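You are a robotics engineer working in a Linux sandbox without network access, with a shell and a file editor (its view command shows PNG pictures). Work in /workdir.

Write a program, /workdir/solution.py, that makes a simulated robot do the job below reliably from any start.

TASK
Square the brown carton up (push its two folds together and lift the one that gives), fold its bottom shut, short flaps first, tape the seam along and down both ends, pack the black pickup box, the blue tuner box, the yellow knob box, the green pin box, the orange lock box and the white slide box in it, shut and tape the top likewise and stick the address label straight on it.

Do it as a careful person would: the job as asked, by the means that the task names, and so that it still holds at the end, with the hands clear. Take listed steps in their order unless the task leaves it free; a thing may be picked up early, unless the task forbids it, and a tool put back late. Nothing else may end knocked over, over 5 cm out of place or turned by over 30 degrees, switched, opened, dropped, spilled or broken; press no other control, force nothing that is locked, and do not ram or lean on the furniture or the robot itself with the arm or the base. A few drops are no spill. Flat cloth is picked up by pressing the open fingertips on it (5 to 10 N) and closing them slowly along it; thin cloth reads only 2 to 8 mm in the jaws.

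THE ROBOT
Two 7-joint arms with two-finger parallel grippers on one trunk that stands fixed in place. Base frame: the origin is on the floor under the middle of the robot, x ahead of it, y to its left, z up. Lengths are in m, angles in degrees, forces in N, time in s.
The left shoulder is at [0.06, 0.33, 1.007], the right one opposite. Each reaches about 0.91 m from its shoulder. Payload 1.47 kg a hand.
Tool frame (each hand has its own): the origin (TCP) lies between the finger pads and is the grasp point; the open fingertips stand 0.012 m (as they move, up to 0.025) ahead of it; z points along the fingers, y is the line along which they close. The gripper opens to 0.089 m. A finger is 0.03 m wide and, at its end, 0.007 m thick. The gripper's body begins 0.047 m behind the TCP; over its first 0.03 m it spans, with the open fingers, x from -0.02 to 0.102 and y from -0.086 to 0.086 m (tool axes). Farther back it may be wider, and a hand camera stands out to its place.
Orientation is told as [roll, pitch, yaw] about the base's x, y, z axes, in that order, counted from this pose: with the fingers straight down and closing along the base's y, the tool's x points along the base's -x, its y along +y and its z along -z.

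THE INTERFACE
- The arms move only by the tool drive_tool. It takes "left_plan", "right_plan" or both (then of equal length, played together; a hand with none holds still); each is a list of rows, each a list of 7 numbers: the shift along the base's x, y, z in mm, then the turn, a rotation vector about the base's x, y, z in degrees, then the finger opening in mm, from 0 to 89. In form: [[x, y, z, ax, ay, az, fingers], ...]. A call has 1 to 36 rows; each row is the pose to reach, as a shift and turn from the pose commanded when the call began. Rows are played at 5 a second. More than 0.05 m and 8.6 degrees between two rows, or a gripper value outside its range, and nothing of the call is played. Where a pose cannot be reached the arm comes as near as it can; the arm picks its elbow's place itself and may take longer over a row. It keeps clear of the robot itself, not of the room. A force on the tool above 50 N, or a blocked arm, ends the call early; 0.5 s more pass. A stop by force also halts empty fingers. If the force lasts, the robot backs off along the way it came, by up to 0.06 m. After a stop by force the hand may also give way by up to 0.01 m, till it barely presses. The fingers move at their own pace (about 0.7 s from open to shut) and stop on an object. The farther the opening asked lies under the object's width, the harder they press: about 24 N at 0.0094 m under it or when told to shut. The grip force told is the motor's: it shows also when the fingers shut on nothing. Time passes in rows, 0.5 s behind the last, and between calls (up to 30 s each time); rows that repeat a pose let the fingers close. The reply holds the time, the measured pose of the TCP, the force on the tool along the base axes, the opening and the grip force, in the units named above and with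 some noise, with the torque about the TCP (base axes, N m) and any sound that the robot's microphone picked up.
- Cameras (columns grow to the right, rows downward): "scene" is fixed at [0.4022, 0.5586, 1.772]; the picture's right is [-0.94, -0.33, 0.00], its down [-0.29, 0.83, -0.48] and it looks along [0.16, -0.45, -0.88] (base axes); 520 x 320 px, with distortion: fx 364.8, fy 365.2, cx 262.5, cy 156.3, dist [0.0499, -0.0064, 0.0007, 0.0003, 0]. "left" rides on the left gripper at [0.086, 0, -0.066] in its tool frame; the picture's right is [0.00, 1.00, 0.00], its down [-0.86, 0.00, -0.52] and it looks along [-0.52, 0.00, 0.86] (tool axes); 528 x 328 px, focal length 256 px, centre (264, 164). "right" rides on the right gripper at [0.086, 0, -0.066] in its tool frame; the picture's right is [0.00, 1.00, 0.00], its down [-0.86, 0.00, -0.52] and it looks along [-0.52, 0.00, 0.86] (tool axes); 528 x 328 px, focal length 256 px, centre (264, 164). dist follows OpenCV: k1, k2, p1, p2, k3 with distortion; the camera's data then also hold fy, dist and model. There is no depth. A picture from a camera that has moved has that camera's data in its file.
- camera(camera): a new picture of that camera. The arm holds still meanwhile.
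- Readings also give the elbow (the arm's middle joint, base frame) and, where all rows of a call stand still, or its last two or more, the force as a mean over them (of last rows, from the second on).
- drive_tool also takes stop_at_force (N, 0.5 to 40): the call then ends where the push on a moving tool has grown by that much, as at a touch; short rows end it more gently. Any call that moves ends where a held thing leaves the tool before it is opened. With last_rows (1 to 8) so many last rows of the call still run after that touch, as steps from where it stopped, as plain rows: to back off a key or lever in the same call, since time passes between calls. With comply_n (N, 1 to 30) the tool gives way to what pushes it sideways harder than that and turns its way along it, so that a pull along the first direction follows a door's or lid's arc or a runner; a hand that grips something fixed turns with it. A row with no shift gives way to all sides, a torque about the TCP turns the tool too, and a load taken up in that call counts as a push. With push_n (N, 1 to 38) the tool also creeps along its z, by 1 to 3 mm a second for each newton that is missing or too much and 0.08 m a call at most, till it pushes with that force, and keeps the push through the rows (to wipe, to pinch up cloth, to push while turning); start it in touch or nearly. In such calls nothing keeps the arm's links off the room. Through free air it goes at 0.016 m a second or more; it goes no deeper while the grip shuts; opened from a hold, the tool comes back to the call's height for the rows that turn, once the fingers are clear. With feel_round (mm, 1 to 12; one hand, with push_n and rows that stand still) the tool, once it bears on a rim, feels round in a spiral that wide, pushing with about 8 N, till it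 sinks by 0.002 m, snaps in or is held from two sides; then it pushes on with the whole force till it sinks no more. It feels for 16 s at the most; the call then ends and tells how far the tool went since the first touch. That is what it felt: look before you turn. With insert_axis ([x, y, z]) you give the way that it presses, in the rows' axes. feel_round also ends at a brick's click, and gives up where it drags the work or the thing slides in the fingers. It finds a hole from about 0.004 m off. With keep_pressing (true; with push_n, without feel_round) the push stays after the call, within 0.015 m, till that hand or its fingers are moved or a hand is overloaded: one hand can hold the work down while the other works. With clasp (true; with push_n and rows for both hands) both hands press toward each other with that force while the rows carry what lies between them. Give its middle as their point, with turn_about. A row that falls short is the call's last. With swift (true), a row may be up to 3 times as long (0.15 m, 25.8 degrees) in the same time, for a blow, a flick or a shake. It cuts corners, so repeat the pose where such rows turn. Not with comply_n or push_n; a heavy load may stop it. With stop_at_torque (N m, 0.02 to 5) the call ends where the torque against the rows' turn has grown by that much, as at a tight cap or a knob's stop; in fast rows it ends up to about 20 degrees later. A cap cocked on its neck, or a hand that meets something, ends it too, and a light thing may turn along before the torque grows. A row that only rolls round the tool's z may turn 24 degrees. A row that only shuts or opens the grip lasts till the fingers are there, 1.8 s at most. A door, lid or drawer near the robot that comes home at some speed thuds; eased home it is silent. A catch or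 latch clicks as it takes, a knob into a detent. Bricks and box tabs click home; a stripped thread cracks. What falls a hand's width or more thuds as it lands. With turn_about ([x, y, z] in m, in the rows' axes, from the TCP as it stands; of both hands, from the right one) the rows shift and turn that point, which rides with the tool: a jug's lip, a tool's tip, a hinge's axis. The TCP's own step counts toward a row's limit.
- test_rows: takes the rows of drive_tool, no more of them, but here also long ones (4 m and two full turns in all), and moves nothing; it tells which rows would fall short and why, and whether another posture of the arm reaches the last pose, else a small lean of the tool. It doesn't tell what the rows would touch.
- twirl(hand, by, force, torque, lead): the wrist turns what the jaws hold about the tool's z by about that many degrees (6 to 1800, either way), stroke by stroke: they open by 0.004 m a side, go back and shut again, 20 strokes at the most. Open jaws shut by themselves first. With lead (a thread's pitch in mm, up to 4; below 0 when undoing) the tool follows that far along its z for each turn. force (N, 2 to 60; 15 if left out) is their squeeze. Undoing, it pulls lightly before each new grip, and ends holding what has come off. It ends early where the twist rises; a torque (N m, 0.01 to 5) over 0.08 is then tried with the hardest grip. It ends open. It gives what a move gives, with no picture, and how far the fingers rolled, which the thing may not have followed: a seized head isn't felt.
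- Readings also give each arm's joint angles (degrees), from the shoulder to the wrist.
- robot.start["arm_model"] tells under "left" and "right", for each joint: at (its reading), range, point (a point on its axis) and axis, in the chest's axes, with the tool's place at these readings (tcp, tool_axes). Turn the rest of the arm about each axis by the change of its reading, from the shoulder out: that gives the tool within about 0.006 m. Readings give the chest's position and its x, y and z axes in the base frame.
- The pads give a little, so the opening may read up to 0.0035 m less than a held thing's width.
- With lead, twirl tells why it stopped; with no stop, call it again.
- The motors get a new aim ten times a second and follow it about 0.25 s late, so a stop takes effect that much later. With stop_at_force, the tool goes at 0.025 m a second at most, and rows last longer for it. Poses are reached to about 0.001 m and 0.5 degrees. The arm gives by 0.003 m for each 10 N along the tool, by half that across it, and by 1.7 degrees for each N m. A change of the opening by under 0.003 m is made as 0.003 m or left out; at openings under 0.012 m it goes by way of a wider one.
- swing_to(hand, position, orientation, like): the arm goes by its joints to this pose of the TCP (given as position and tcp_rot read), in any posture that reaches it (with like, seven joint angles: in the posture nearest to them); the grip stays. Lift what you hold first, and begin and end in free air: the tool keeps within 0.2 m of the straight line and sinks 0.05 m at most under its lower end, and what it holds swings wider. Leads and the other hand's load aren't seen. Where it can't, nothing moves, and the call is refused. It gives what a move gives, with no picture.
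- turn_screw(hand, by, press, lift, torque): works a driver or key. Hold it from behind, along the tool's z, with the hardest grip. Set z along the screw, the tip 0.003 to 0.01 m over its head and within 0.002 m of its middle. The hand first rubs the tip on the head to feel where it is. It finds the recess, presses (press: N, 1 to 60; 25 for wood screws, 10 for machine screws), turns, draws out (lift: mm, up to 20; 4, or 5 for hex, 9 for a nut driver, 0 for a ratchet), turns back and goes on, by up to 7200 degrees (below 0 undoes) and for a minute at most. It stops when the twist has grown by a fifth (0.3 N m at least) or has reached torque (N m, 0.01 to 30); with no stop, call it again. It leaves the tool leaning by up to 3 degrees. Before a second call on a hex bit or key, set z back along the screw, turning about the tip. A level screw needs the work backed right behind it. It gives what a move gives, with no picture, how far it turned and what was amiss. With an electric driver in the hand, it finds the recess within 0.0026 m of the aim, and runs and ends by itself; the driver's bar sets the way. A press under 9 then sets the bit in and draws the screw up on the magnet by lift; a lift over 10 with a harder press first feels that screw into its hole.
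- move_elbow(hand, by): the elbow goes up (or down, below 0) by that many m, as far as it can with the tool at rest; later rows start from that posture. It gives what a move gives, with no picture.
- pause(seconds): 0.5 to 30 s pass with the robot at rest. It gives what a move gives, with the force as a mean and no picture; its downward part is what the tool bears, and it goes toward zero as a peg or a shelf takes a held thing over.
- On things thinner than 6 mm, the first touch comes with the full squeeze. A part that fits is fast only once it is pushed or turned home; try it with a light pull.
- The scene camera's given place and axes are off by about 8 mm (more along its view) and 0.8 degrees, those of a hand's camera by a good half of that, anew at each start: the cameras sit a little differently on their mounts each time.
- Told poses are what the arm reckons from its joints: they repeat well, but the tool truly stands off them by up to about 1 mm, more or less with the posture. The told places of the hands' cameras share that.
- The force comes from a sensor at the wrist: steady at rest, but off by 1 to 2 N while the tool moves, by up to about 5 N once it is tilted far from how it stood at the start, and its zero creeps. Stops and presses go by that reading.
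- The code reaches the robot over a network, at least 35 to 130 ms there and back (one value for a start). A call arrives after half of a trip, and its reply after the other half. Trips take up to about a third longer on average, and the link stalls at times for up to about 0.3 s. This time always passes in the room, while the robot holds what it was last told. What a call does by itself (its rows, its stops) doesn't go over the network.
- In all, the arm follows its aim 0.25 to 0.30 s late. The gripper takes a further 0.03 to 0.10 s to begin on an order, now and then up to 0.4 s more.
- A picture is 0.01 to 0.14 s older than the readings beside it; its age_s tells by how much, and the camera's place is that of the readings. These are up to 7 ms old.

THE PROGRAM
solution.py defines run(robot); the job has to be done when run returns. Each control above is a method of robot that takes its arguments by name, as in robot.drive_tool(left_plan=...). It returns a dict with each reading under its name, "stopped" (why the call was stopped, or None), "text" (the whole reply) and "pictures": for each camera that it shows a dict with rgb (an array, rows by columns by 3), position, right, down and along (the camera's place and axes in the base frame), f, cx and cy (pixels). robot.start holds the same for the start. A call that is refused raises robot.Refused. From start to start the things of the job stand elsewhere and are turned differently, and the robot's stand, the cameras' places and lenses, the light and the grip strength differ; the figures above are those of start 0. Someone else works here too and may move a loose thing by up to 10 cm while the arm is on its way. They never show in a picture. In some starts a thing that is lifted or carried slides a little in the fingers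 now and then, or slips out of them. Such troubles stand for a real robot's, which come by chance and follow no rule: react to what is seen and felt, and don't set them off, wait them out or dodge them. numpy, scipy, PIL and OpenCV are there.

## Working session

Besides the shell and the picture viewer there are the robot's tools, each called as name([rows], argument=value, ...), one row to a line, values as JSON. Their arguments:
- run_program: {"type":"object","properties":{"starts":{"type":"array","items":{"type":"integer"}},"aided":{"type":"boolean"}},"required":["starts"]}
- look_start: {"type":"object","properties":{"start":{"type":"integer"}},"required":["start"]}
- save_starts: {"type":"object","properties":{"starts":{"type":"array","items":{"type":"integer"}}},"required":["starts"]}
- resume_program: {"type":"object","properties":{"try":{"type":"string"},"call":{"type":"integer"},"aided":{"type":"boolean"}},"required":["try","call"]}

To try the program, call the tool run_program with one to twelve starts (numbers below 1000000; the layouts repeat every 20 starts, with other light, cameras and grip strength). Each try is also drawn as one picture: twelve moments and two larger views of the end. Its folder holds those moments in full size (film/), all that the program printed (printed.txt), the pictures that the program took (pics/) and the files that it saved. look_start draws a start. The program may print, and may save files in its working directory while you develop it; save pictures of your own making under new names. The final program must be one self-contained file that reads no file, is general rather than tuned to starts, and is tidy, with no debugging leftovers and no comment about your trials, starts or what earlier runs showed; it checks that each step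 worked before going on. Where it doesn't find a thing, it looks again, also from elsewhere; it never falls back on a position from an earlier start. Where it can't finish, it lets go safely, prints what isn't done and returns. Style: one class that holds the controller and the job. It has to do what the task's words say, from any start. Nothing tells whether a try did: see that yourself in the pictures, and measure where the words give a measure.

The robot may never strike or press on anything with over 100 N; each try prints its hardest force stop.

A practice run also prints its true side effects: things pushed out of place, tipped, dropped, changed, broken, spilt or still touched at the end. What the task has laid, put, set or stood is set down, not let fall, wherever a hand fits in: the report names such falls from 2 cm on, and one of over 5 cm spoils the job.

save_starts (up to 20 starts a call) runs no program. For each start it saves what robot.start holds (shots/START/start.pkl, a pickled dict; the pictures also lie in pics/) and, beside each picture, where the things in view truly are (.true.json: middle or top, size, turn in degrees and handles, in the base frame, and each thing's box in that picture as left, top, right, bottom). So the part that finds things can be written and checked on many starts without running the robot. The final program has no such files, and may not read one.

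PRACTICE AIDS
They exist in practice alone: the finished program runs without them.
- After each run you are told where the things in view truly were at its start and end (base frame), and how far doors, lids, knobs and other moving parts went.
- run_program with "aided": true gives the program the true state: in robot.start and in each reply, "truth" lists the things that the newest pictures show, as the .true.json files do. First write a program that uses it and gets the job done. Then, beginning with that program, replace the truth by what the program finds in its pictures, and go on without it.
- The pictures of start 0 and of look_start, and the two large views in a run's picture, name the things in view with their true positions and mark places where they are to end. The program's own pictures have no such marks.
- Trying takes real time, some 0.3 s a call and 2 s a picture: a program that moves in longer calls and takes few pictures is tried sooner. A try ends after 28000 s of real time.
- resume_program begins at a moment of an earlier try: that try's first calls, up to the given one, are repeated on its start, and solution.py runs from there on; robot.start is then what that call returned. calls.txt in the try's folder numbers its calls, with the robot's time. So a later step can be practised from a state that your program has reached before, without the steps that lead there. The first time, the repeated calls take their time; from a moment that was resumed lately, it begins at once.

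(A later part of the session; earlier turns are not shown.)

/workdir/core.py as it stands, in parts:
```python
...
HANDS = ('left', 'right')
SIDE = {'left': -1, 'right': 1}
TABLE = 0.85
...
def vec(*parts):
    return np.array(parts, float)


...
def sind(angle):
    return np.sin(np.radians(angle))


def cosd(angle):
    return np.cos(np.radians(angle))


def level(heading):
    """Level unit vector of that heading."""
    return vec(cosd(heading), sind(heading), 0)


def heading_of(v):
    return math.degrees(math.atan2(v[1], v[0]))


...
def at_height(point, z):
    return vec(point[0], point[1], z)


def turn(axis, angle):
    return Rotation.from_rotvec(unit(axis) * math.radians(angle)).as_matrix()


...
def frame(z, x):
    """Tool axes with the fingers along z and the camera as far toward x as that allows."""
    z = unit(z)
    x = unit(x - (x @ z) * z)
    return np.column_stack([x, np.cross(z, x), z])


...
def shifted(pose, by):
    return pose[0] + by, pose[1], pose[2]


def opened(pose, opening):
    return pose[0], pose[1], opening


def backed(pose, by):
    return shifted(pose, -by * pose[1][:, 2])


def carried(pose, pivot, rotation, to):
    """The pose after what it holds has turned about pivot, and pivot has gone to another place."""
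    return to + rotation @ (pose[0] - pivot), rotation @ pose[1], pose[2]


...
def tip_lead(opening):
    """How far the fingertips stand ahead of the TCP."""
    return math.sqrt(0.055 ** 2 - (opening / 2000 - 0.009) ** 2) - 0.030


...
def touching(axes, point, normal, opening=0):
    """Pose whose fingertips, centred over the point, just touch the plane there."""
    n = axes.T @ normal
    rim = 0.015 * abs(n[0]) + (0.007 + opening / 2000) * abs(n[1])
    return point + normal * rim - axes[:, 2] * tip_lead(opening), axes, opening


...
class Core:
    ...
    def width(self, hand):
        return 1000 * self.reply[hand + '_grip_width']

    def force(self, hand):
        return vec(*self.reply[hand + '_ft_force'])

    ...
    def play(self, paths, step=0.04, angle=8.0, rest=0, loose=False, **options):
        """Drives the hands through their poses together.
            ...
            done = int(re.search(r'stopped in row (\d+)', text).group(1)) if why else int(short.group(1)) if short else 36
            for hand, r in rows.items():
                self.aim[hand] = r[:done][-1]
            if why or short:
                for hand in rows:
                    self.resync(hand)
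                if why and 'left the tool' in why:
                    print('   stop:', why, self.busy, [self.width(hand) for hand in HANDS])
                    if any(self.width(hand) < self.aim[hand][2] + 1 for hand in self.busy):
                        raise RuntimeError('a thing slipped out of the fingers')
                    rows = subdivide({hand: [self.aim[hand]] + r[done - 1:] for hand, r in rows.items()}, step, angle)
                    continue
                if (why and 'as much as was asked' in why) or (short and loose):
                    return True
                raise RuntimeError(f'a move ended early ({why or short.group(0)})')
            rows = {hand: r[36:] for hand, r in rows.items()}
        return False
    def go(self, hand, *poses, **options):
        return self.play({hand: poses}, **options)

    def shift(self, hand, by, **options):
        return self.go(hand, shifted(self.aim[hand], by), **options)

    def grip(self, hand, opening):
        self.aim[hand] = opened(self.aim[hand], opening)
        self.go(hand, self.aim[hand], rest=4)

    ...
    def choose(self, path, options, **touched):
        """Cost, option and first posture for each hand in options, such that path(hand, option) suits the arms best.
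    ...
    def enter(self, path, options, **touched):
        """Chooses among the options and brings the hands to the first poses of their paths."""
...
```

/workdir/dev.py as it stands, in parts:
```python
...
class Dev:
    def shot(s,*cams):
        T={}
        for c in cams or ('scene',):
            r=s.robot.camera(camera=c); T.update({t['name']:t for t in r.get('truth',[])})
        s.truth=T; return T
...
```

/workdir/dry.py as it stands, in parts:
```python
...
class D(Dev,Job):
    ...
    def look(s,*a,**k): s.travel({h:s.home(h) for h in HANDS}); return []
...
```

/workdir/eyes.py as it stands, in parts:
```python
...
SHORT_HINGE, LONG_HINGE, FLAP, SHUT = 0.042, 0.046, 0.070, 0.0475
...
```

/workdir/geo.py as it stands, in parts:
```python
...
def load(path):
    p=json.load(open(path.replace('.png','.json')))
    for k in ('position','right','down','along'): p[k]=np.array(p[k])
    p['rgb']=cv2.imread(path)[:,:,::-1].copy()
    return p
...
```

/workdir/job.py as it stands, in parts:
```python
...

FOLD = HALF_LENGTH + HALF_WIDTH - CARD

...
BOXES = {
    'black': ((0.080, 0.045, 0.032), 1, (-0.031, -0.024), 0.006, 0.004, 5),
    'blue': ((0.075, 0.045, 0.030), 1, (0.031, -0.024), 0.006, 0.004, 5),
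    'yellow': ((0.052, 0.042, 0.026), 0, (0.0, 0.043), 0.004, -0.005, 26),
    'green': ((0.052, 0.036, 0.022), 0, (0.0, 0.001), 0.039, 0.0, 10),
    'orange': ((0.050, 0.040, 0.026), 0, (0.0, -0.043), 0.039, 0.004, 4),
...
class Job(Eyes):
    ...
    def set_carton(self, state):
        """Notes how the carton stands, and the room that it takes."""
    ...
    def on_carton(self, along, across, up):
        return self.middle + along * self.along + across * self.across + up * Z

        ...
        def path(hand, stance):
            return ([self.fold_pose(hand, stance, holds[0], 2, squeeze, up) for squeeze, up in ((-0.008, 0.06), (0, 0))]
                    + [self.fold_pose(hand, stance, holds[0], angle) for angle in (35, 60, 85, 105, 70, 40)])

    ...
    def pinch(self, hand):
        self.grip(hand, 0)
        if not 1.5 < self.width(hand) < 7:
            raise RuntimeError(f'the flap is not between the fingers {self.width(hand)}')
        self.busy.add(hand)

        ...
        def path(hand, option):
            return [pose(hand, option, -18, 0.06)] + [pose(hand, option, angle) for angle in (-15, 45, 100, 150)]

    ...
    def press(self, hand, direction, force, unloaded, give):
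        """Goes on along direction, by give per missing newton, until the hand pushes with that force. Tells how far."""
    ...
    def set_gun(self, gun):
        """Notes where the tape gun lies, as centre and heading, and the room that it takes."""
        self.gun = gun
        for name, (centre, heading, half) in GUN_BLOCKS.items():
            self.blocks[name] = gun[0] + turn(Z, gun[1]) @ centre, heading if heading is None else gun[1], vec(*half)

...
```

run_program(starts=[19,39,79], aided=true)

```text
start 19: the program ran to its end; ended at 13 s after 9 calls; force stops 0; side effects: sh label is still touched; picture: runs/076_start19/film.png
truly, at the start (base frame, m): brown carton middle [0.432, -0.105, 0.852], turned -68.0 degrees; black pickup box middle [0.367, 0.112, 0.866], turned -23.0 degrees; brown carton inside top [0.395, -0.12, 0.923], turned -68.0 degrees; blue tuner box middle [0.398, 0.319, 0.865], turned 33.0 degrees; yellow knob box middle [0.52, 0.08, 0.863], turned 166.0 degrees; green pin box middle [0.374, 0.201, 0.861], turned -113.0 degrees; orange lock box middle [0.527, 0.291, 0.863], turned -166.0 degrees; white slide box middle [0.542, 0.162, 0.865], turned -52.0 degrees; address label middle [0.62, -0.011, 0.932], turned -90.0 degrees; brown carton left bottom flap middle [0.347, -0.102, 0.858], turned to 0.0 degrees (shut 90.0, open 0.0); brown carton front bottom flap middle [0.356, -0.136, 0.852], turned to 0.0 degrees (shut 90.0, open 0.0); brown carton left wall middle [0.419, -0.073, 0.858], turned to 2.0 degrees (shut 90.0, open 0.0); brown carton back bottom flap middle [0.409, -0.265, 0.861], turned to 0.0 degrees (shut 90.0, open 0.0); brown carton back wall middle [0.484, -0.235, 0.861], turned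 to 178.0 degrees (shut 90.0, open 0.0); brown carton left top flap middle [0.49, -0.043, 0.858], turned to 0.0 degrees (shut 90.0, open 0.0); brown carton front top flap middle [0.507, -0.075, 0.852], turned to 0.0 degrees (shut 90.0, open 0.0)
truly, at the end (base frame, m): brown carton middle [0.432, -0.105, 0.852], turned -68.0 degrees; black pickup box middle [0.367, 0.112, 0.866], turned -23.0 degrees; brown carton inside top [0.395, -0.12, 0.923], turned -68.0 degrees; blue tuner box middle [0.398, 0.319, 0.865], turned 33.0 degrees; yellow knob box middle [0.52, 0.08, 0.863], turned 166.0 degrees; green pin box middle [0.374, 0.201, 0.861], turned -113.0 degrees; orange lock box middle [0.527, 0.291, 0.863], turned -166.0 degrees; white slide box middle [0.542, 0.162, 0.865], turned -52.0 degrees; address label middle [0.618, -0.012, 0.936], turned -90.0 degrees; label feeder middle [0.673, -0.011, 0.893], turned -90.0 degrees; brown carton left top flap middle [0.49, -0.043, 0.858], turned to 0.0 degrees (shut 90.0, open 0.0); brown carton front top flap middle [0.507, -0.075, 0.852], turned to 0.0 degrees (shut 90.0, open 0.0); brown carton left wall middle [0.419, -0.073, 0.858], turned to 2.0 degrees (shut 90.0, open 0.0); brown carton back top flap middle [0.56, -0.204, 0.861], turned to 0.0 degrees (shut 90.0, open 0.0); brown carton left bottom flap middle [0.347, -0.102, 0.858], turned to 0.0 degrees (shut 90.0, open 0.0); brown carton front bottom flap middle [0.356, -0.136, 0.852], turned to 0.0 degrees (shut 90.0, open 0.0)
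truly, parts that move: brown carton left bottom flap turns from 90 (shut) to 0 (open) degrees: 0 at the start, 0 to 0 on the way, 0 at the end; brown carton front bottom flap turns from 90 (shut) to 0 (open) degrees: 0 at the start, 0 to 0 on the way, 0 at the end; brown carton left wall turns from 90 (shut) to 0 (open) degrees: 2 at the start, 2 to 2 on the way, 2 at the end; brown carton back bottom flap turns from 90 (shut) to 0 (open) degrees: 0 at the start, 0 to 0 on the way, 0 at the end; brown carton back wall turns from 90 (shut) to 0 (open) degrees: 178 at the start, 178 to 178 on the way, 178 at the end; brown carton left top flap turns from 90 (shut) to 0 (open) degrees: 0 at the start, 0 to 0 on the way, 0 at the end; brown carton front top flap turns from 90 (shut) to 0 (open) degrees: 0 at the start, 0 to 0 on the way, 0 at the end; brown carton back top flap turns from 90 (shut) to 0 (open) degrees: 0 at the start, 0 to 0 on the way, 0 at the end
0 0 w 0.4 23.9 [-0.2  0.1  0. ] [0.62, -0.011, 0.936] 7 pull [-0.2  0.1 -0.1]
FREE

start 39: the program ran to its end; ended at 22 s after 16 calls; force stops 0; side effects: sh label is still touched; picture: runs/076_start39/film.png
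truly, at the start (base frame, m): brown carton middle [0.432, -0.105, 0.852], turned -68.0 degrees; black pickup box middle [0.367, 0.112, 0.866], turned -23.0 degrees; brown carton inside top [0.395, -0.12, 0.923], turned -68.0 degrees; blue tuner box middle [0.398, 0.319, 0.865], turned 33.0 degrees; yellow knob box middle [0.52, 0.08, 0.863], turned 166.0 degrees; green pin box middle [0.374, 0.201, 0.861], turned -113.0 degrees; orange lock box middle [0.527, 0.291, 0.863], turned -166.0 degrees; white slide box middle [0.542, 0.162, 0.865], turned -52.0 degrees; address label middle [0.62, -0.011, 0.932], turned -90.0 degrees; brown carton left bottom flap middle [0.347, -0.102, 0.858], turned to 0.0 degrees (shut 90.0, open 0.0); brown carton left wall middle [0.419, -0.073, 0.858], turned to 2.0 degrees (shut 90.0, open 0.0); brown carton front bottom flap middle [0.356, -0.136, 0.852], turned to 0.0 degrees (shut 90.0, open 0.0); brown carton left top flap middle [0.49, -0.043, 0.858], turned to 0.0 degrees (shut 90.0, open 0.0); brown carton back bottom flap middle [0.409, -0.265, 0.861], turned to 0.0 degrees (shut 90.0, open 0.0); brown carton back wall middle [0.484, -0.235, 0.861], turned to 178.0 degrees (shut 90.0, open 0.0); brown carton front top flap middle [0.507, -0.075, 0.852], turned to 0.0 degrees (shut 90.0, open 0.0)
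truly, at the end (base frame, m): brown carton middle [0.432, -0.105, 0.852], turned -68.0 degrees; black pickup box middle [0.367, 0.112, 0.866], turned -23.0 degrees; brown carton inside top [0.395, -0.12, 0.923], turned -68.0 degrees; blue tuner box middle [0.398, 0.319, 0.865], turned 33.0 degrees; yellow knob box middle [0.52, 0.08, 0.863], turned 166.0 degrees; green pin box middle [0.374, 0.201, 0.861], turned -113.0 degrees; orange lock box middle [0.527, 0.291, 0.863], turned -166.0 degrees; white slide box middle [0.542, 0.162, 0.865], turned -52.0 degrees; address label middle [0.618, -0.012, 0.933], turned -90.0 degrees; label feeder middle [0.673, -0.011, 0.893], turned -90.0 degrees; brown carton left top flap middle [0.49, -0.043, 0.858], turned to 0.0 degrees (shut 90.0, open 0.0); brown carton front top flap middle [0.507, -0.075, 0.852], turned to 0.0 degrees (shut 90.0, open 0.0); brown carton left wall middle [0.419, -0.073, 0.858], turned to 2.0 degrees (shut 90.0, open 0.0); brown carton back top flap middle [0.56, -0.204, 0.861], turned to 0.0 degrees (shut 90.0, open 0.0); brown carton back wall middle [0.484, -0.235, 0.861], turned to 178.0 degrees (shut 90.0, open 0.0); brown carton left bottom flap middle [0.347, -0.102, 0.858], turned to 0.0 degrees (shut 90.0, open 0.0)
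truly, parts that move: brown carton left bottom flap turns from 90 (shut) to 0 (open) degrees: 0 at the start, 0 to 0 on the way, 0 at the end; brown carton left wall turns from 90 (shut) to 0 (open) degrees: 2 at the start, 2 to 2 on the way, 2 at the end; brown carton front bottom flap turns from 90 (shut) to 0 (open) degrees: 0 at the start, 0 to 0 on the way, 0 at the end; brown carton left top flap turns from 90 (shut) to 0 (open) degrees: 0 at the start, 0 to 0 on the way, 0 at the end; brown carton back bottom flap turns from 90 (shut) to 0 (open) degrees: 0 at the start, 0 to 0 on the way, 0 at the end; brown carton back wall turns from 90 (shut) to 0 (open) degrees: 178 at the start, 178 to 178 on the way, 178 at the end; brown carton front top flap turns from 90 (shut) to 0 (open) degrees: 0 at the start, 0 to 0 on the way, 0 at the end; brown carton back top flap turns from 90 (shut) to 0 (open) degrees: 0 at the start, 0 to 0 on the way, 0 at the end
0 0.001 w 0.4 22.9 [ 1.  -0.4  0.1] [0.62, -0.011, 0.933] 0 pull [ 4.1 -1.   0.3]
1 0.002 w 0.4 22.2 [-0.1  0.2  0.3] [0.62, -0.011, 0.933] 1 pull [-0.1  0.2  0.1]
FREE

start 79: the program ran to its end; ended at 52 s after 38 calls; force stops 0; side effects: sh label is still touched; picture: runs/076_start79/film.png
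truly, at the start (base frame, m): brown carton middle [0.432, -0.105, 0.852], turned -68.0 degrees; black pickup box middle [0.367, 0.112, 0.866], turned -23.0 degrees; brown carton inside top [0.395, -0.12, 0.923], turned -68.0 degrees; blue tuner box middle [0.398, 0.319, 0.865], turned 33.0 degrees; yellow knob box middle [0.52, 0.08, 0.863], turned 166.0 degrees; green pin box middle [0.374, 0.201, 0.861], turned -113.0 degrees; orange lock box middle [0.527, 0.291, 0.863], turned -166.0 degrees; white slide box middle [0.542, 0.162, 0.865], turned -52.0 degrees; address label middle [0.62, -0.011, 0.932], turned -90.0 degrees; brown carton left bottom flap middle [0.347, -0.102, 0.858], turned to 0.0 degrees (shut 90.0, open 0.0); brown carton left wall middle [0.419, -0.073, 0.858], turned to 2.0 degrees (shut 90.0, open 0.0); brown carton front bottom flap middle [0.356, -0.136, 0.852], turned to 0.0 degrees (shut 90.0, open 0.0); brown carton left top flap middle [0.49, -0.043, 0.858], turned to 0.0 degrees (shut 90.0, open 0.0); brown carton front top flap middle [0.507, -0.075, 0.852], turned to 0.0 degrees (shut 90.0, open 0.0); brown carton back bottom flap middle [0.409, -0.265, 0.861], turned to 0.0 degrees (shut 90.0, open 0.0); brown carton back wall middle [0.484, -0.235, 0.861], turned to 178.0 degrees (shut 90.0, open 0.0)
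truly, at the end (base frame, m): brown carton middle [0.432, -0.105, 0.852], turned -68.0 degrees; black pickup box middle [0.367, 0.112, 0.866], turned -23.0 degrees; brown carton inside top [0.395, -0.12, 0.923], turned -68.0 degrees; blue tuner box middle [0.398, 0.319, 0.865], turned 33.0 degrees; yellow knob box middle [0.52, 0.08, 0.863], turned 166.0 degrees; green pin box middle [0.374, 0.201, 0.861], turned -113.0 degrees; orange lock box middle [0.527, 0.291, 0.863], turned -166.0 degrees; white slide box middle [0.542, 0.162, 0.865], turned -52.0 degrees; address label middle [0.619, -0.011, 0.936], turned -90.0 degrees; label feeder middle [0.673, -0.011, 0.893], turned -90.0 degrees; brown carton left top flap middle [0.49, -0.043, 0.858], turned to 0.0 degrees (shut 90.0, open 0.0); brown carton front top flap middle [0.507, -0.075, 0.852], turned to 0.0 degrees (shut 90.0, open 0.0); brown carton left wall middle [0.419, -0.073, 0.858], turned to 2.0 degrees (shut 90.0, open 0.0); brown carton back top flap middle [0.56, -0.204, 0.861], turned to 0.0 degrees (shut 90.0, open 0.0); brown carton back wall middle [0.484, -0.235, 0.861], turned to 178.0 degrees (shut 90.0, open 0.0); brown carton left bottom flap middle [0.347, -0.102, 0.858], turned to 0.0 degrees (shut 90.0, open 0.0)
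truly, parts that move: brown carton left bottom flap turns from 90 (shut) to 0 (open) degrees: 0 at the start, 0 to 0 on the way, 0 at the end; brown carton left wall turns from 90 (shut) to 0 (open) degrees: 2 at the start, 2 to 2 on the way, 2 at the end; brown carton front bottom flap turns from 90 (shut) to 0 (open) degrees: 0 at the start, 0 to 0 on the way, 0 at the end; brown carton left top flap turns from 90 (shut) to 0 (open) degrees: 0 at the start, 0 to 0 on the way, 0 at the end; brown carton front top flap turns from 90 (shut) to 0 (open) degrees: 0 at the start, 0 to 0 on the way, 0 at the end; brown carton back bottom flap turns from 90 (shut) to 0 (open) degrees: 0 at the start, 0 to 0 on the way, 0 at the end; brown carton back wall turns from 90 (shut) to 0 (open) degrees: 178 at the start, 178 to 178 on the way, 178 at the end; brown carton back top flap turns from 90 (shut) to 0 (open) degrees: 0 at the start, 0 to 0 on the way, 0 at the end
0 -0.001 w 0.3 23.3 [ 0.4 -0.4  0.1] [0.62, -0.011, 0.933] 0 pull [ 3.8 -1.7  0.1]
1 -0.002 w 0.3 23.5 [-0.5  0.6  0.3] [0.62, -0.011, 0.932] 0 pull [ 2.9 -1.3  0. ]
2 -0.003 w 0.3 23.9 [-0.5  1.   2.8] [0.62, -0.011, 0.932] 0 pull [ 4.4 -1.3  1.7]
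3 0.001 w 0.3 23.6 [-0.2 -0.5 -3.4] [0.62, -0.011, 0.933] 0 pull [ 4.3 -1.9 -4.9]
4 0.002 w 0.3 23.5 [-0.1 -0.2  0. ] [0.62, -0.011, 0.936] 3 pull [ 0.  -0.1 -0.2]
FREE
```

```bash
cd /workdir
ls -t v | head -40 | tr '\n' ' '; python - <<'EOF'
import pickle,glob,cv2,numpy as np
d=pickle.load(open('/workdir/runs/068_start0/look001.pkl','rb'))
ims=[cv2.imdecode(p['png'],1)[...,::-1] for p in d['pictures']]
print(len(ims),[p['camera'] for p in d['pictures']])
ims=[cv2.resize(i,(528,328)) for i in ims]+[np.zeros((328,528,3),np.uint8)]
cv2.imwrite('/workdir/v/a.png',np.vstack([np.hstack(ims[k:k+3]) for k in range(0,12,3)]))
EOF
```

```text
a.png m.png b.png c.png 11 ['left', 'right', 'left', 'right', 'left', 'right', 'left', 'right', 'left', 'right', 'scene']
```

View /workdir/v/a.png

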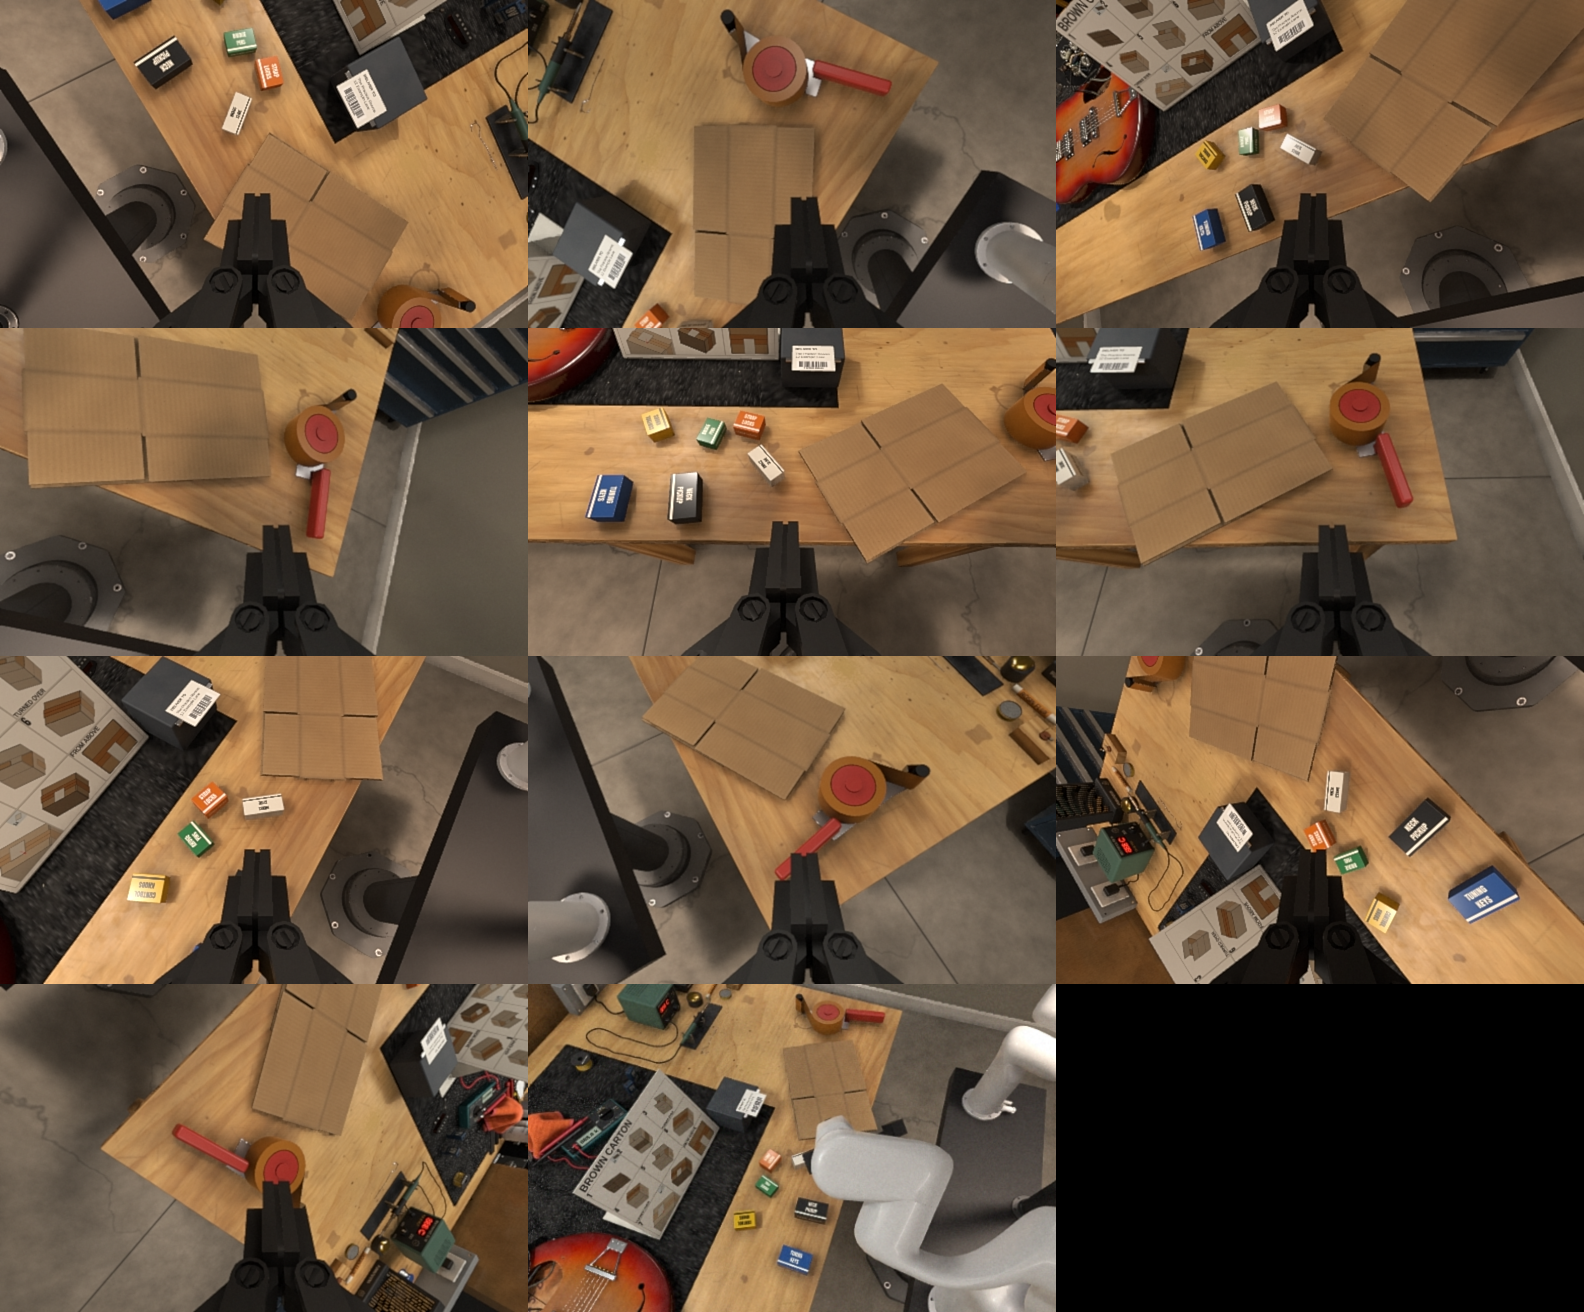

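```bash
cd /workdir && python - <<'EOF'
import pickle,glob,cv2,numpy as np
d=pickle.load(open('/workdir/runs/068_start0/look001.pkl','rb'))
ims=[cv2.imdecode(p['png'],1)[...,::-1] for p in d['pictures']]
a=cv2.resize(ims[6][40:200,0:160],None,fx=4,fy=4,interpolation=cv2.INTER_CUBIC); b=cv2.resize(ims[2][0:160,30:190],None,fx=4,fy=4,interpolation=cv2.INTER_CUBIC)
cv2.imwrite('/workdir/v/a.png',np.hstack([a,b]))
EOF
python - <<'EOF'
import json
d=json.load(open('/workdir/shots/0/pics/000_scene.true.json')) if __import__('os').path.exists('/workdir/shots/0/pics/000_scene.true.json') else None
print([t for t in (d if isinstance(d,list) else d['things']) if 'label' in t['name']] if d else __import__('glob').glob('/workdir/shots/0/**',recursive=True))
EOF
```

```text
[{'name': 'address label', 'centre': [0.72, 0.039, 0.932], 'size': [0.076, 0.06, 0.0], 'yaw': -90.0, 'tilt': 0, 'foot_top_z': [0.931, 0.932], 'box': [205, 103, 235, 129]}]
```

View /workdir/v/a.png

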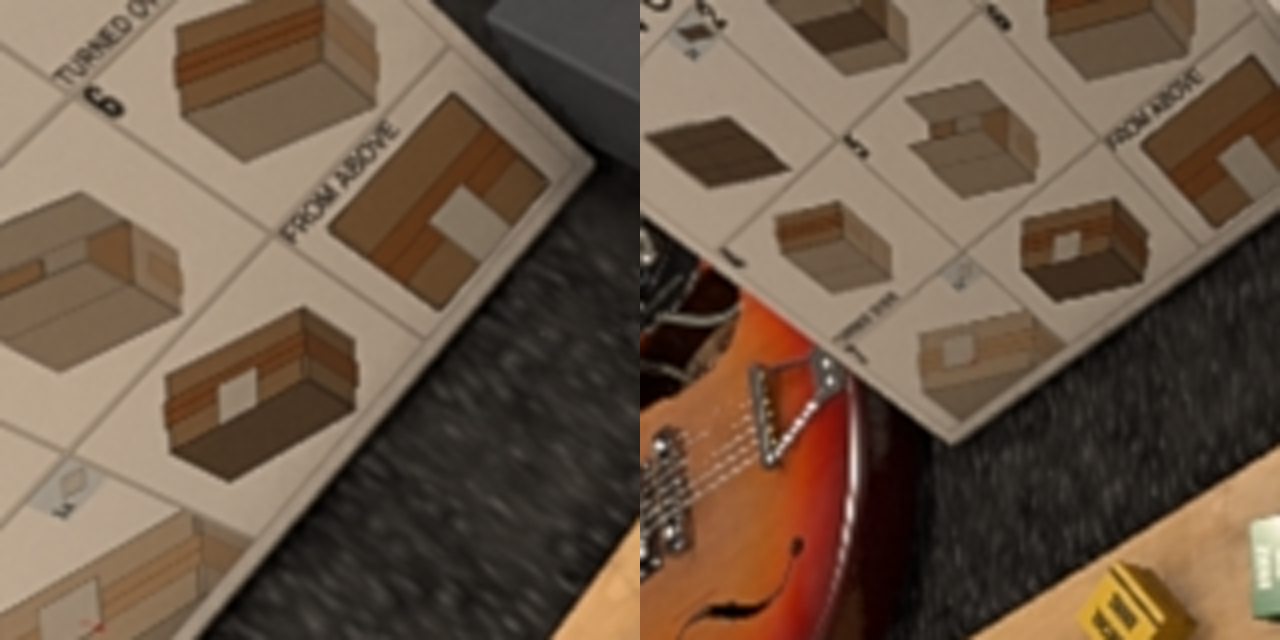

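```bash
cd /workdir && cat >> job.py <<'EOF'

    # ------------------------------------------------------------ the label

    def label_pinch(self, label, option):
        """The pose that pinches the strip of the label that hangs over the feeder's lip."""
        swing, offset, camera = option
        strip = turn(Y, 5)
        axes = strip @ frame(level(swing), camera * level(swing + 90))
        tip = label - STRIP / 2 * X + strip @ vec(-0.002 - 0.015 * abs(sind(swing)), offset, 0)
        return tip - tip_lead(0) * axes[:, 2], axes, 0

    def laying_path(self, hand, pinch, hinge, spot):
        """Poses that set the far edge of the label on the carton and unroll the rest of it about that edge."""
        toward = -SIDE[hand] * self.along
        rotation = turn(Z, heading_of(toward)) @ turn(Y, 45)
        edge = spot + 1.5 * STRIP * toward
        arc = [edge + 1.97 * STRIP * (sind(angle) * Z - cosd(angle) * toward) for angle in (50, 40, 30, 20, 11)]
        return [carried(pinch, hinge, rotation, point) for point in [arc[0] + 0.05 * Z] + arc]

    def take_label(self, hand, pinch):
        """Pinches the label and tries it with a light pull, again and again until it leaves its backing."""
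        for up in [0.002, 0.001, 0.0025, 0.0015, 0.0] * 5:
            grasp = shifted(pinch, up * Z)
            self.go(hand, opened(grasp, 24), step=0.01, rest=2)
            unloaded = self.force(hand)
            self.grip(hand, 0)
            self.shift(hand, -0.002 * X, rest=2)
            pull = (self.force(hand) - unloaded) @ X
            print(f'   label up {1000 * up} width {self.width(hand)} pull {pull:.1f}')
            if pull < 1.3:
                return up
            self.go(hand, grasp)
            self.grip(hand, 24)
        raise RuntimeError('the label does not come off its backing')

    def stick_label(self, label):
        hinge, spot = label - STRIP / 2 * X, self.on_carton(0, -0.03, SHUT)

        def fetch(hand, option):
            pinch = self.label_pinch(label, option)
            return [opened(backed(pinch, 0.05), 24), opened(pinch, 24), shifted(pinch, vec(-0.03, 0, 0.08))]

        options = [(swing, offset, camera) for swing, offset in ((0, 0), (0, 0.015), (-15, 0.015), (-30, 0.02), (15, -0.015)) for camera in (1, -1)]
        hand = min(HANDS, key=lambda hand: self.choose(fetch, {hand: options}, feeder=0)[0])
        other, toward = HANDS[hand == 'left'], -SIDE[hand] * self.along
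        pinch = self.label_pinch(label, self.enter(fetch, {hand: options}, feeder=0)[hand])
        pinch = shifted(pinch, self.take_label(hand, pinch) * Z)
        self.busy.add(hand)
        self.shift(hand, vec(-0.02, 0, 0.02), step=0.005)
        self.shift(hand, vec(-0.01, 0, 0.06), step=0.015)
        self.debug('lifted')
        poses = self.laying_path(hand, pinch, hinge + (pinch[0] - self.label_pinch(label, options[0])[0]) * Z, spot)

        def finger(option, along, across=0.0, up=0.0):
            tilt, camera = option
            return touching(frame(-sind(tilt) * toward - cosd(tilt) * Z, camera * self.across), spot + along * toward + across * self.across + up * Z, Z)

        def path(which, option):
            return poses if which == hand else [finger(option, 0.04, up=0.07)] * 5 + [finger(option, 0.022)]

        option = self.enter(path, {hand: [0], other: [(tilt, camera) for tilt in (40, 50) for camera in (1, -1)]}, carton=0, flaps=0)[other]
        self.debug('hover')
        self.go(hand, poses[1], step=0.01)
        self.debug('edge')
        self.go(hand, *poses[2:], step=0.004, rest=1)
        self.debug('laid')
        self.go(other, finger(option, 0.022, up=0.01), step=0.015, rest=2)
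        unloaded = self.force(other)
        self.go(other, finger(option, 0.022), step=0.003)
        self.press(other, -Z, 5, unloaded, 0.0005)
        self.debug('pinned')
        self.grip(hand, 8)
        self.busy.discard(hand)
        self.debug('opened')
        self.go(hand, backed(self.aim[hand], 0.025), step=0.003)
        self.debug('backed')
        self.go(hand, backed(self.aim[hand], 0.08))
        self.debug('away')
        for along in (0.02, 0, -0.02):
            for across in (0, -0.022, 0.022):
                self.go(other, shifted(self.aim[other], 0.012 * Z), finger(option, along, across, 0.012), finger(option, along, across), step=0.006)
                self.press(other, -Z, 6, unloaded, 0.0005)
            self.debug(f'pressed {along}')
        self.shift(other, 0.08 * Z)
        self.debug('done')
EOF
sed -i 's/^FOLD = HALF_LENGTH + HALF_WIDTH - CARD/FOLD = HALF_LENGTH + HALF_WIDTH - CARD\nSTRIP = 0.02/' job.py
cat > solution.py <<'EOF'
import sys,os; sys.path.insert(0,'/workdir')
from job import *
from dev import Dev,Aided
class J(Aided,Dev,Job):
    def debug(s,tag):
        T=s.shot('scene','left','right'); t=T.get('address label',{})
        print(tag,t.get('centre'),'yaw',t.get('yaw'),'tilt',t.get('tilt'),t.get('foot_top_z'),[s.force(h).round(1).tolist() for h in HANDS],[round(s.width(h),1) for h in HANDS])
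def run(robot):
    s=J(robot); L=vec(.72,.039,.9316)
    s.blocks['feeder']=(at_height(L+vec(.053,0,0),.891),0,vec(.06,.06,.04)); s.set_gun((at_height(L+vec(-.12,-.46,0),.879),3))
    s.blocks['leaflet'] = at_height(L + vec(0.16, 0.24, 0), TABLE + 0.1), 0, vec(0.06, 0.13, 0.125)
    s.lying,s.taped=False,True; s.set_carton([.536,-.148,-64,90,90,90,90,90])
    s.play({h:[opened(s.aim[h],0)] for h in HANDS},rest=4)
    s.stick_label(L); s.look(s.on_carton(0,0,SHUT),.25)
EOF
python - <<'EOF'
import re
s=open('/workdir/core.py').read()
s=s.replace("if any(self.width(hand) < self.aim[hand][2] + 1 for hand in self.busy):","if any(self.width(hand) < self.aim[hand][2] + 1 for hand in self.busy if self.busy_width(hand)):") if 0 else s
EOF
```

```text
(no output)
```

resume_program(try="runs/072_start0", call=802, aided=true)

```text
start 0: the program crashed; ended at 1404 s after 137 calls; force stops 0; side effects: none; picture: runs/077_start0/film.png
truly, at the start (base frame, m): brown carton middle [0.517, -0.08, 0.852], turned -62.0 degrees; black pickup box middle [0.469, 0.255, 0.866], turned -174.0 degrees; brown carton inside top [0.482, -0.099, 0.923], turned -62.0 degrees; blue tuner box middle [0.467, 0.383, 0.865], turned -179.0 degrees; yellow knob box middle [0.62, 0.334, 0.863], turned 26.0 degrees; green pin box middle [0.602, 0.229, 0.861], turned -17.0 degrees; orange lock box middle [0.621, 0.158, 0.863], turned -105.0 degrees; white slide box middle [0.532, 0.122, 0.865], turned 39.0 degrees; address label middle [0.72, 0.039, 0.932], turned -90.0 degrees; brown carton left bottom flap middle [0.432, -0.086, 0.858], turned to 0.0 degrees (shut 90.0, open 0.0); brown carton front bottom flap middle [0.445, -0.119, 0.852], turned to 0.0 degrees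 (shut 90.0, open 0.0); brown carton left wall middle [0.5, -0.049, 0.858], turned to 2.0 degrees (shut 90.0, open 0.0); brown carton back bottom flap middle [0.511, -0.242, 0.861], turned to 0.0 degrees (shut 90.0, open 0.0); brown carton left top flap middle [0.568, -0.013, 0.858], turned to 0.0 degrees (shut 90.0, open 0.0); brown carton back wall middle [0.583, -0.204, 0.861], turned to 178.0 degrees (shut 90.0, open 0.0); brown carton front top flap middle [0.588, -0.042, 0.852], turned to 0.0 degrees (shut 90.0, open 0.0)
truly, at the end (base frame, m): brown carton middle [0.601, -0.116, 0.9], turned -64.0 degrees; address label middle [0.718, 0.038, 0.931], turned -90.0 degrees; label feeder middle [0.771, 0.039, 0.893], turned -90.0 degrees; brown carton front top flap middle [0.568, -0.132, 0.945], turned to 90.2 degrees (shut 90.0, open 0.0); brown carton left wall middle [0.489, -0.052, 0.899], turned to 89.8 degrees (shut 90.0, open 0.0); brown carton left top flap middle [0.504, -0.084, 0.94], turned to 89.9 degrees (shut 90.0, open 0.0); brown carton back top flap middle [0.503, -0.164, 0.944], turned to 90.2 degrees (shut 90.0, open 0.0); carton leaflet middle [0.881, 0.278, 0.963], turned -90.0 degrees; brown carton back wall middle [0.472, -0.179, 0.897], turned to 90.2 degrees (shut 90.0, open 0.0); single coil pickup middle [1.015, 0.054, 0.863], turned -82.0 degrees; cored solder wire middle [0.977, -0.199, 0.851], turned -87.0 degrees; new nine volt battery middle [1.1, 0.08, 0.88], turned -105.0 degrees; soldering iron middle [1.035, -0.228, 0.889], turned -90.0 degrees; used nine volt battery middle [1.125, 0.035, 0.88], turned -80.0 degrees; multimeter dial middle [1.108, 0.189, 0.891], turned to 0.0 degrees (shut 0.0, open 180.0); test lead middle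 [1.055, 0.299, 0.863]
truly, parts that move: brown carton left bottom flap turns from 90 (shut) to 0 (open) degrees: 0 at the start, 0 to 0 on the way, 0 at the end; brown carton front bottom flap turns from 90 (shut) to 0 (open) degrees: 0 at the start, 0 to 0 on the way, 0 at the end; brown carton left wall turns from 90 (shut) to 0 (open) degrees: 2 at the start, 2 to 89.8 on the way, 89.8 at the end; brown carton back bottom flap turns from 90 (shut) to 0 (open) degrees: 0 at the start, 0 to 0 on the way, 0 at the end; brown carton left top flap turns from 90 (shut) to 0 (open) degrees: 0 at the start, 0 to 89.9 on the way, 89.9 at the end; brown carton back wall turns from 90 (shut) to 0 (open) degrees: 178 at the start, 90.2 to 178 on the way, 90.2 at the end; brown carton front top flap turns from 90 (shut) to 0 (open) degrees: 0 at the start, 0 to 90.2 on the way, 90.2 at the end; brown carton back top flap turns from 90 (shut) to 0 (open) degrees: 90.2 at the start, 90.2 to 90.2 on the way, 90.2 at the end
   stick_label: [(0.0, 0.015, 1.0)] cost 1.3 L 0.1 R 1.2 gap 315
   label up 2.0 width 0.3 pull 5.0
   label up 1.0 width 0.3 pull 5.8
   label up 2.5 width 0.3 pull 4.2
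   label up 1.5 width 0.3 pull 5.5
   label up 0.0 width 0.3 pull 5.0
   label up 2.0 width 0.3 pull 2.4
   label up 1.0 width 0.3 pull 4.6
   label up 2.5 width 0.3 pull 4.5
   label up 1.5 width 0.3 pull 4.8
   label up 0.0 width 0.3 pull 5.2
   label up 2.0 width 0.3 pull 4.9
   label up 1.0 width 0.3 pull 4.6
   label up 2.5 width 0.3 pull 3.4
   label up 1.5 width 0.3 pull 2.3
   label up 0.0 width 0.3 pull 5.0
   label up 2.0 width 0.3 pull 2.5
   label up 1.0 width 0.3 pull 4.9
   label up 2.5 width 0.3 pull 4.6
   label up 1.5 width 0.3 pull 4.6
   label up 0.0 width 0.3 pull 4.2
   label up 2.0 width 0.3 pull 5.1
   label up 1.0 width 0.3 pull 5.4
   label up 2.5 width 0.3 pull 2.1
   label up 1.5 width 0.3 pull 3.0
   label up 0.0 width 0.3 pull 4.6
Traceback (most recent call last):
  File "solution.py", line 14, in run
    s.stick_label(L); s.look(s.on_carton(0,0,SHUT),.25)
    ~~~~~~~~~~~~~^^^
  File "/workdir/job.py", line 602, in stick_label
    pinch = shifted(pinch, self.take_label(hand, pinch) * Z)
                           ~~~~~~~~~~~~~~~^^^^^^^^^^^^^
  File "/workdir/job.py", line 589, in take_label
    raise RuntimeError('the label does not come off its backing')
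RuntimeError: the label does not come off its backing
```

```bash
cd /workdir && cp solution.py label_resume.py && cat > solution.py <<'EOF'
import sys,os; sys.path.insert(0,'/workdir')
from job import *
from dev import Dev,layout
class J(Dev,Job): quiet=True
def run(robot):
    n=int(os.getcwd().split('start')[-1])
    s=J(robot); T={t['name']:t for t in robot.start['truth']}; L=vec(*T['address label']['centre'])
    for b in BOXES:
        t=[T[k] for k in T if k.startswith(b+' ')][0]; s.blocks[b]=(vec(*t['centre']),t['yaw'],vec(*t['size'])/2)
    s.blocks['feeder']=(at_height(L+vec(.053,0,0),.891),0,vec(.06,.06,.04)); s.set_gun((at_height(L+vec(-.12,-.46,0),.879),3))
    s.play({h:[opened(s.aim[h],0)] for h in HANDS},rest=4)
    def pinch(side,opening=0,tilt=5,depth=.018,up=0,off=0):
        z=cosd(tilt)*X-sind(tilt)*Z
        return L-.01*X+up*Z+off*Y-z*(.02-depth+tip_lead(0)),frame(z,side*Y),opening
    def path(h,o): return [backed(pinch(o,24),.06),pinch(o,24)]
    good=[(5,18,0),(5,19.5,0),(5,21,0),(5,22.5,0)]
    far=[(5,12,0),(5,15,0),(15,18,0),(5,18,15),(0,18,0),(5,18,0)]
    plan={0:[('left',1,good),('left',-1,good),('right',1,good),('right',-1,good)],20:[('right',-1,good),('left',-1,good),('left',1,good)],
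          19:[('left',(1,-1),far)],39:[('right',(1,-1),far[::-1]),('left',(1,-1),far)]}[n]
    for H,o,combos in plan:
        try: o=s.enter(path,{H:list(np.ravel(o))},feeder=0)[H]
        except RuntimeError as e: print(H,o,e); continue
        for tilt,depth,off in combos:
            out=[]
            for up in (0,.002,.001,.0025):
                s.go(H,pinch(o,24,tilt,depth/1000,up,off/1000),step=.01,rest=2); F0=s.force(H); s.grip(H,0); p=s.aim[H]; F1=s.force(H)-F0; w=s.width(H); g=s.reply['left_grip_force']
                s.go(H,shifted(p,vec(-.002,0,0)),rest=2); F2=s.force(H)-F0
                out.append(f'w{w:.1f} z{F1[2]:.1f} x{F2[0]:.1f}')
                if abs(F2[0])<1.2: print(H,o,tilt,depth,off,out,'FREE',s.shot('scene').get('address label'),s.reply[H+'_grip_force']); return
                s.go(H,p); s.grip(H,24)
            print(H,o,tilt,depth,off,' | '.join(out))
        s.go(H,backed(s.aim[H],.06))
EOF
```

```text
(no output)
```

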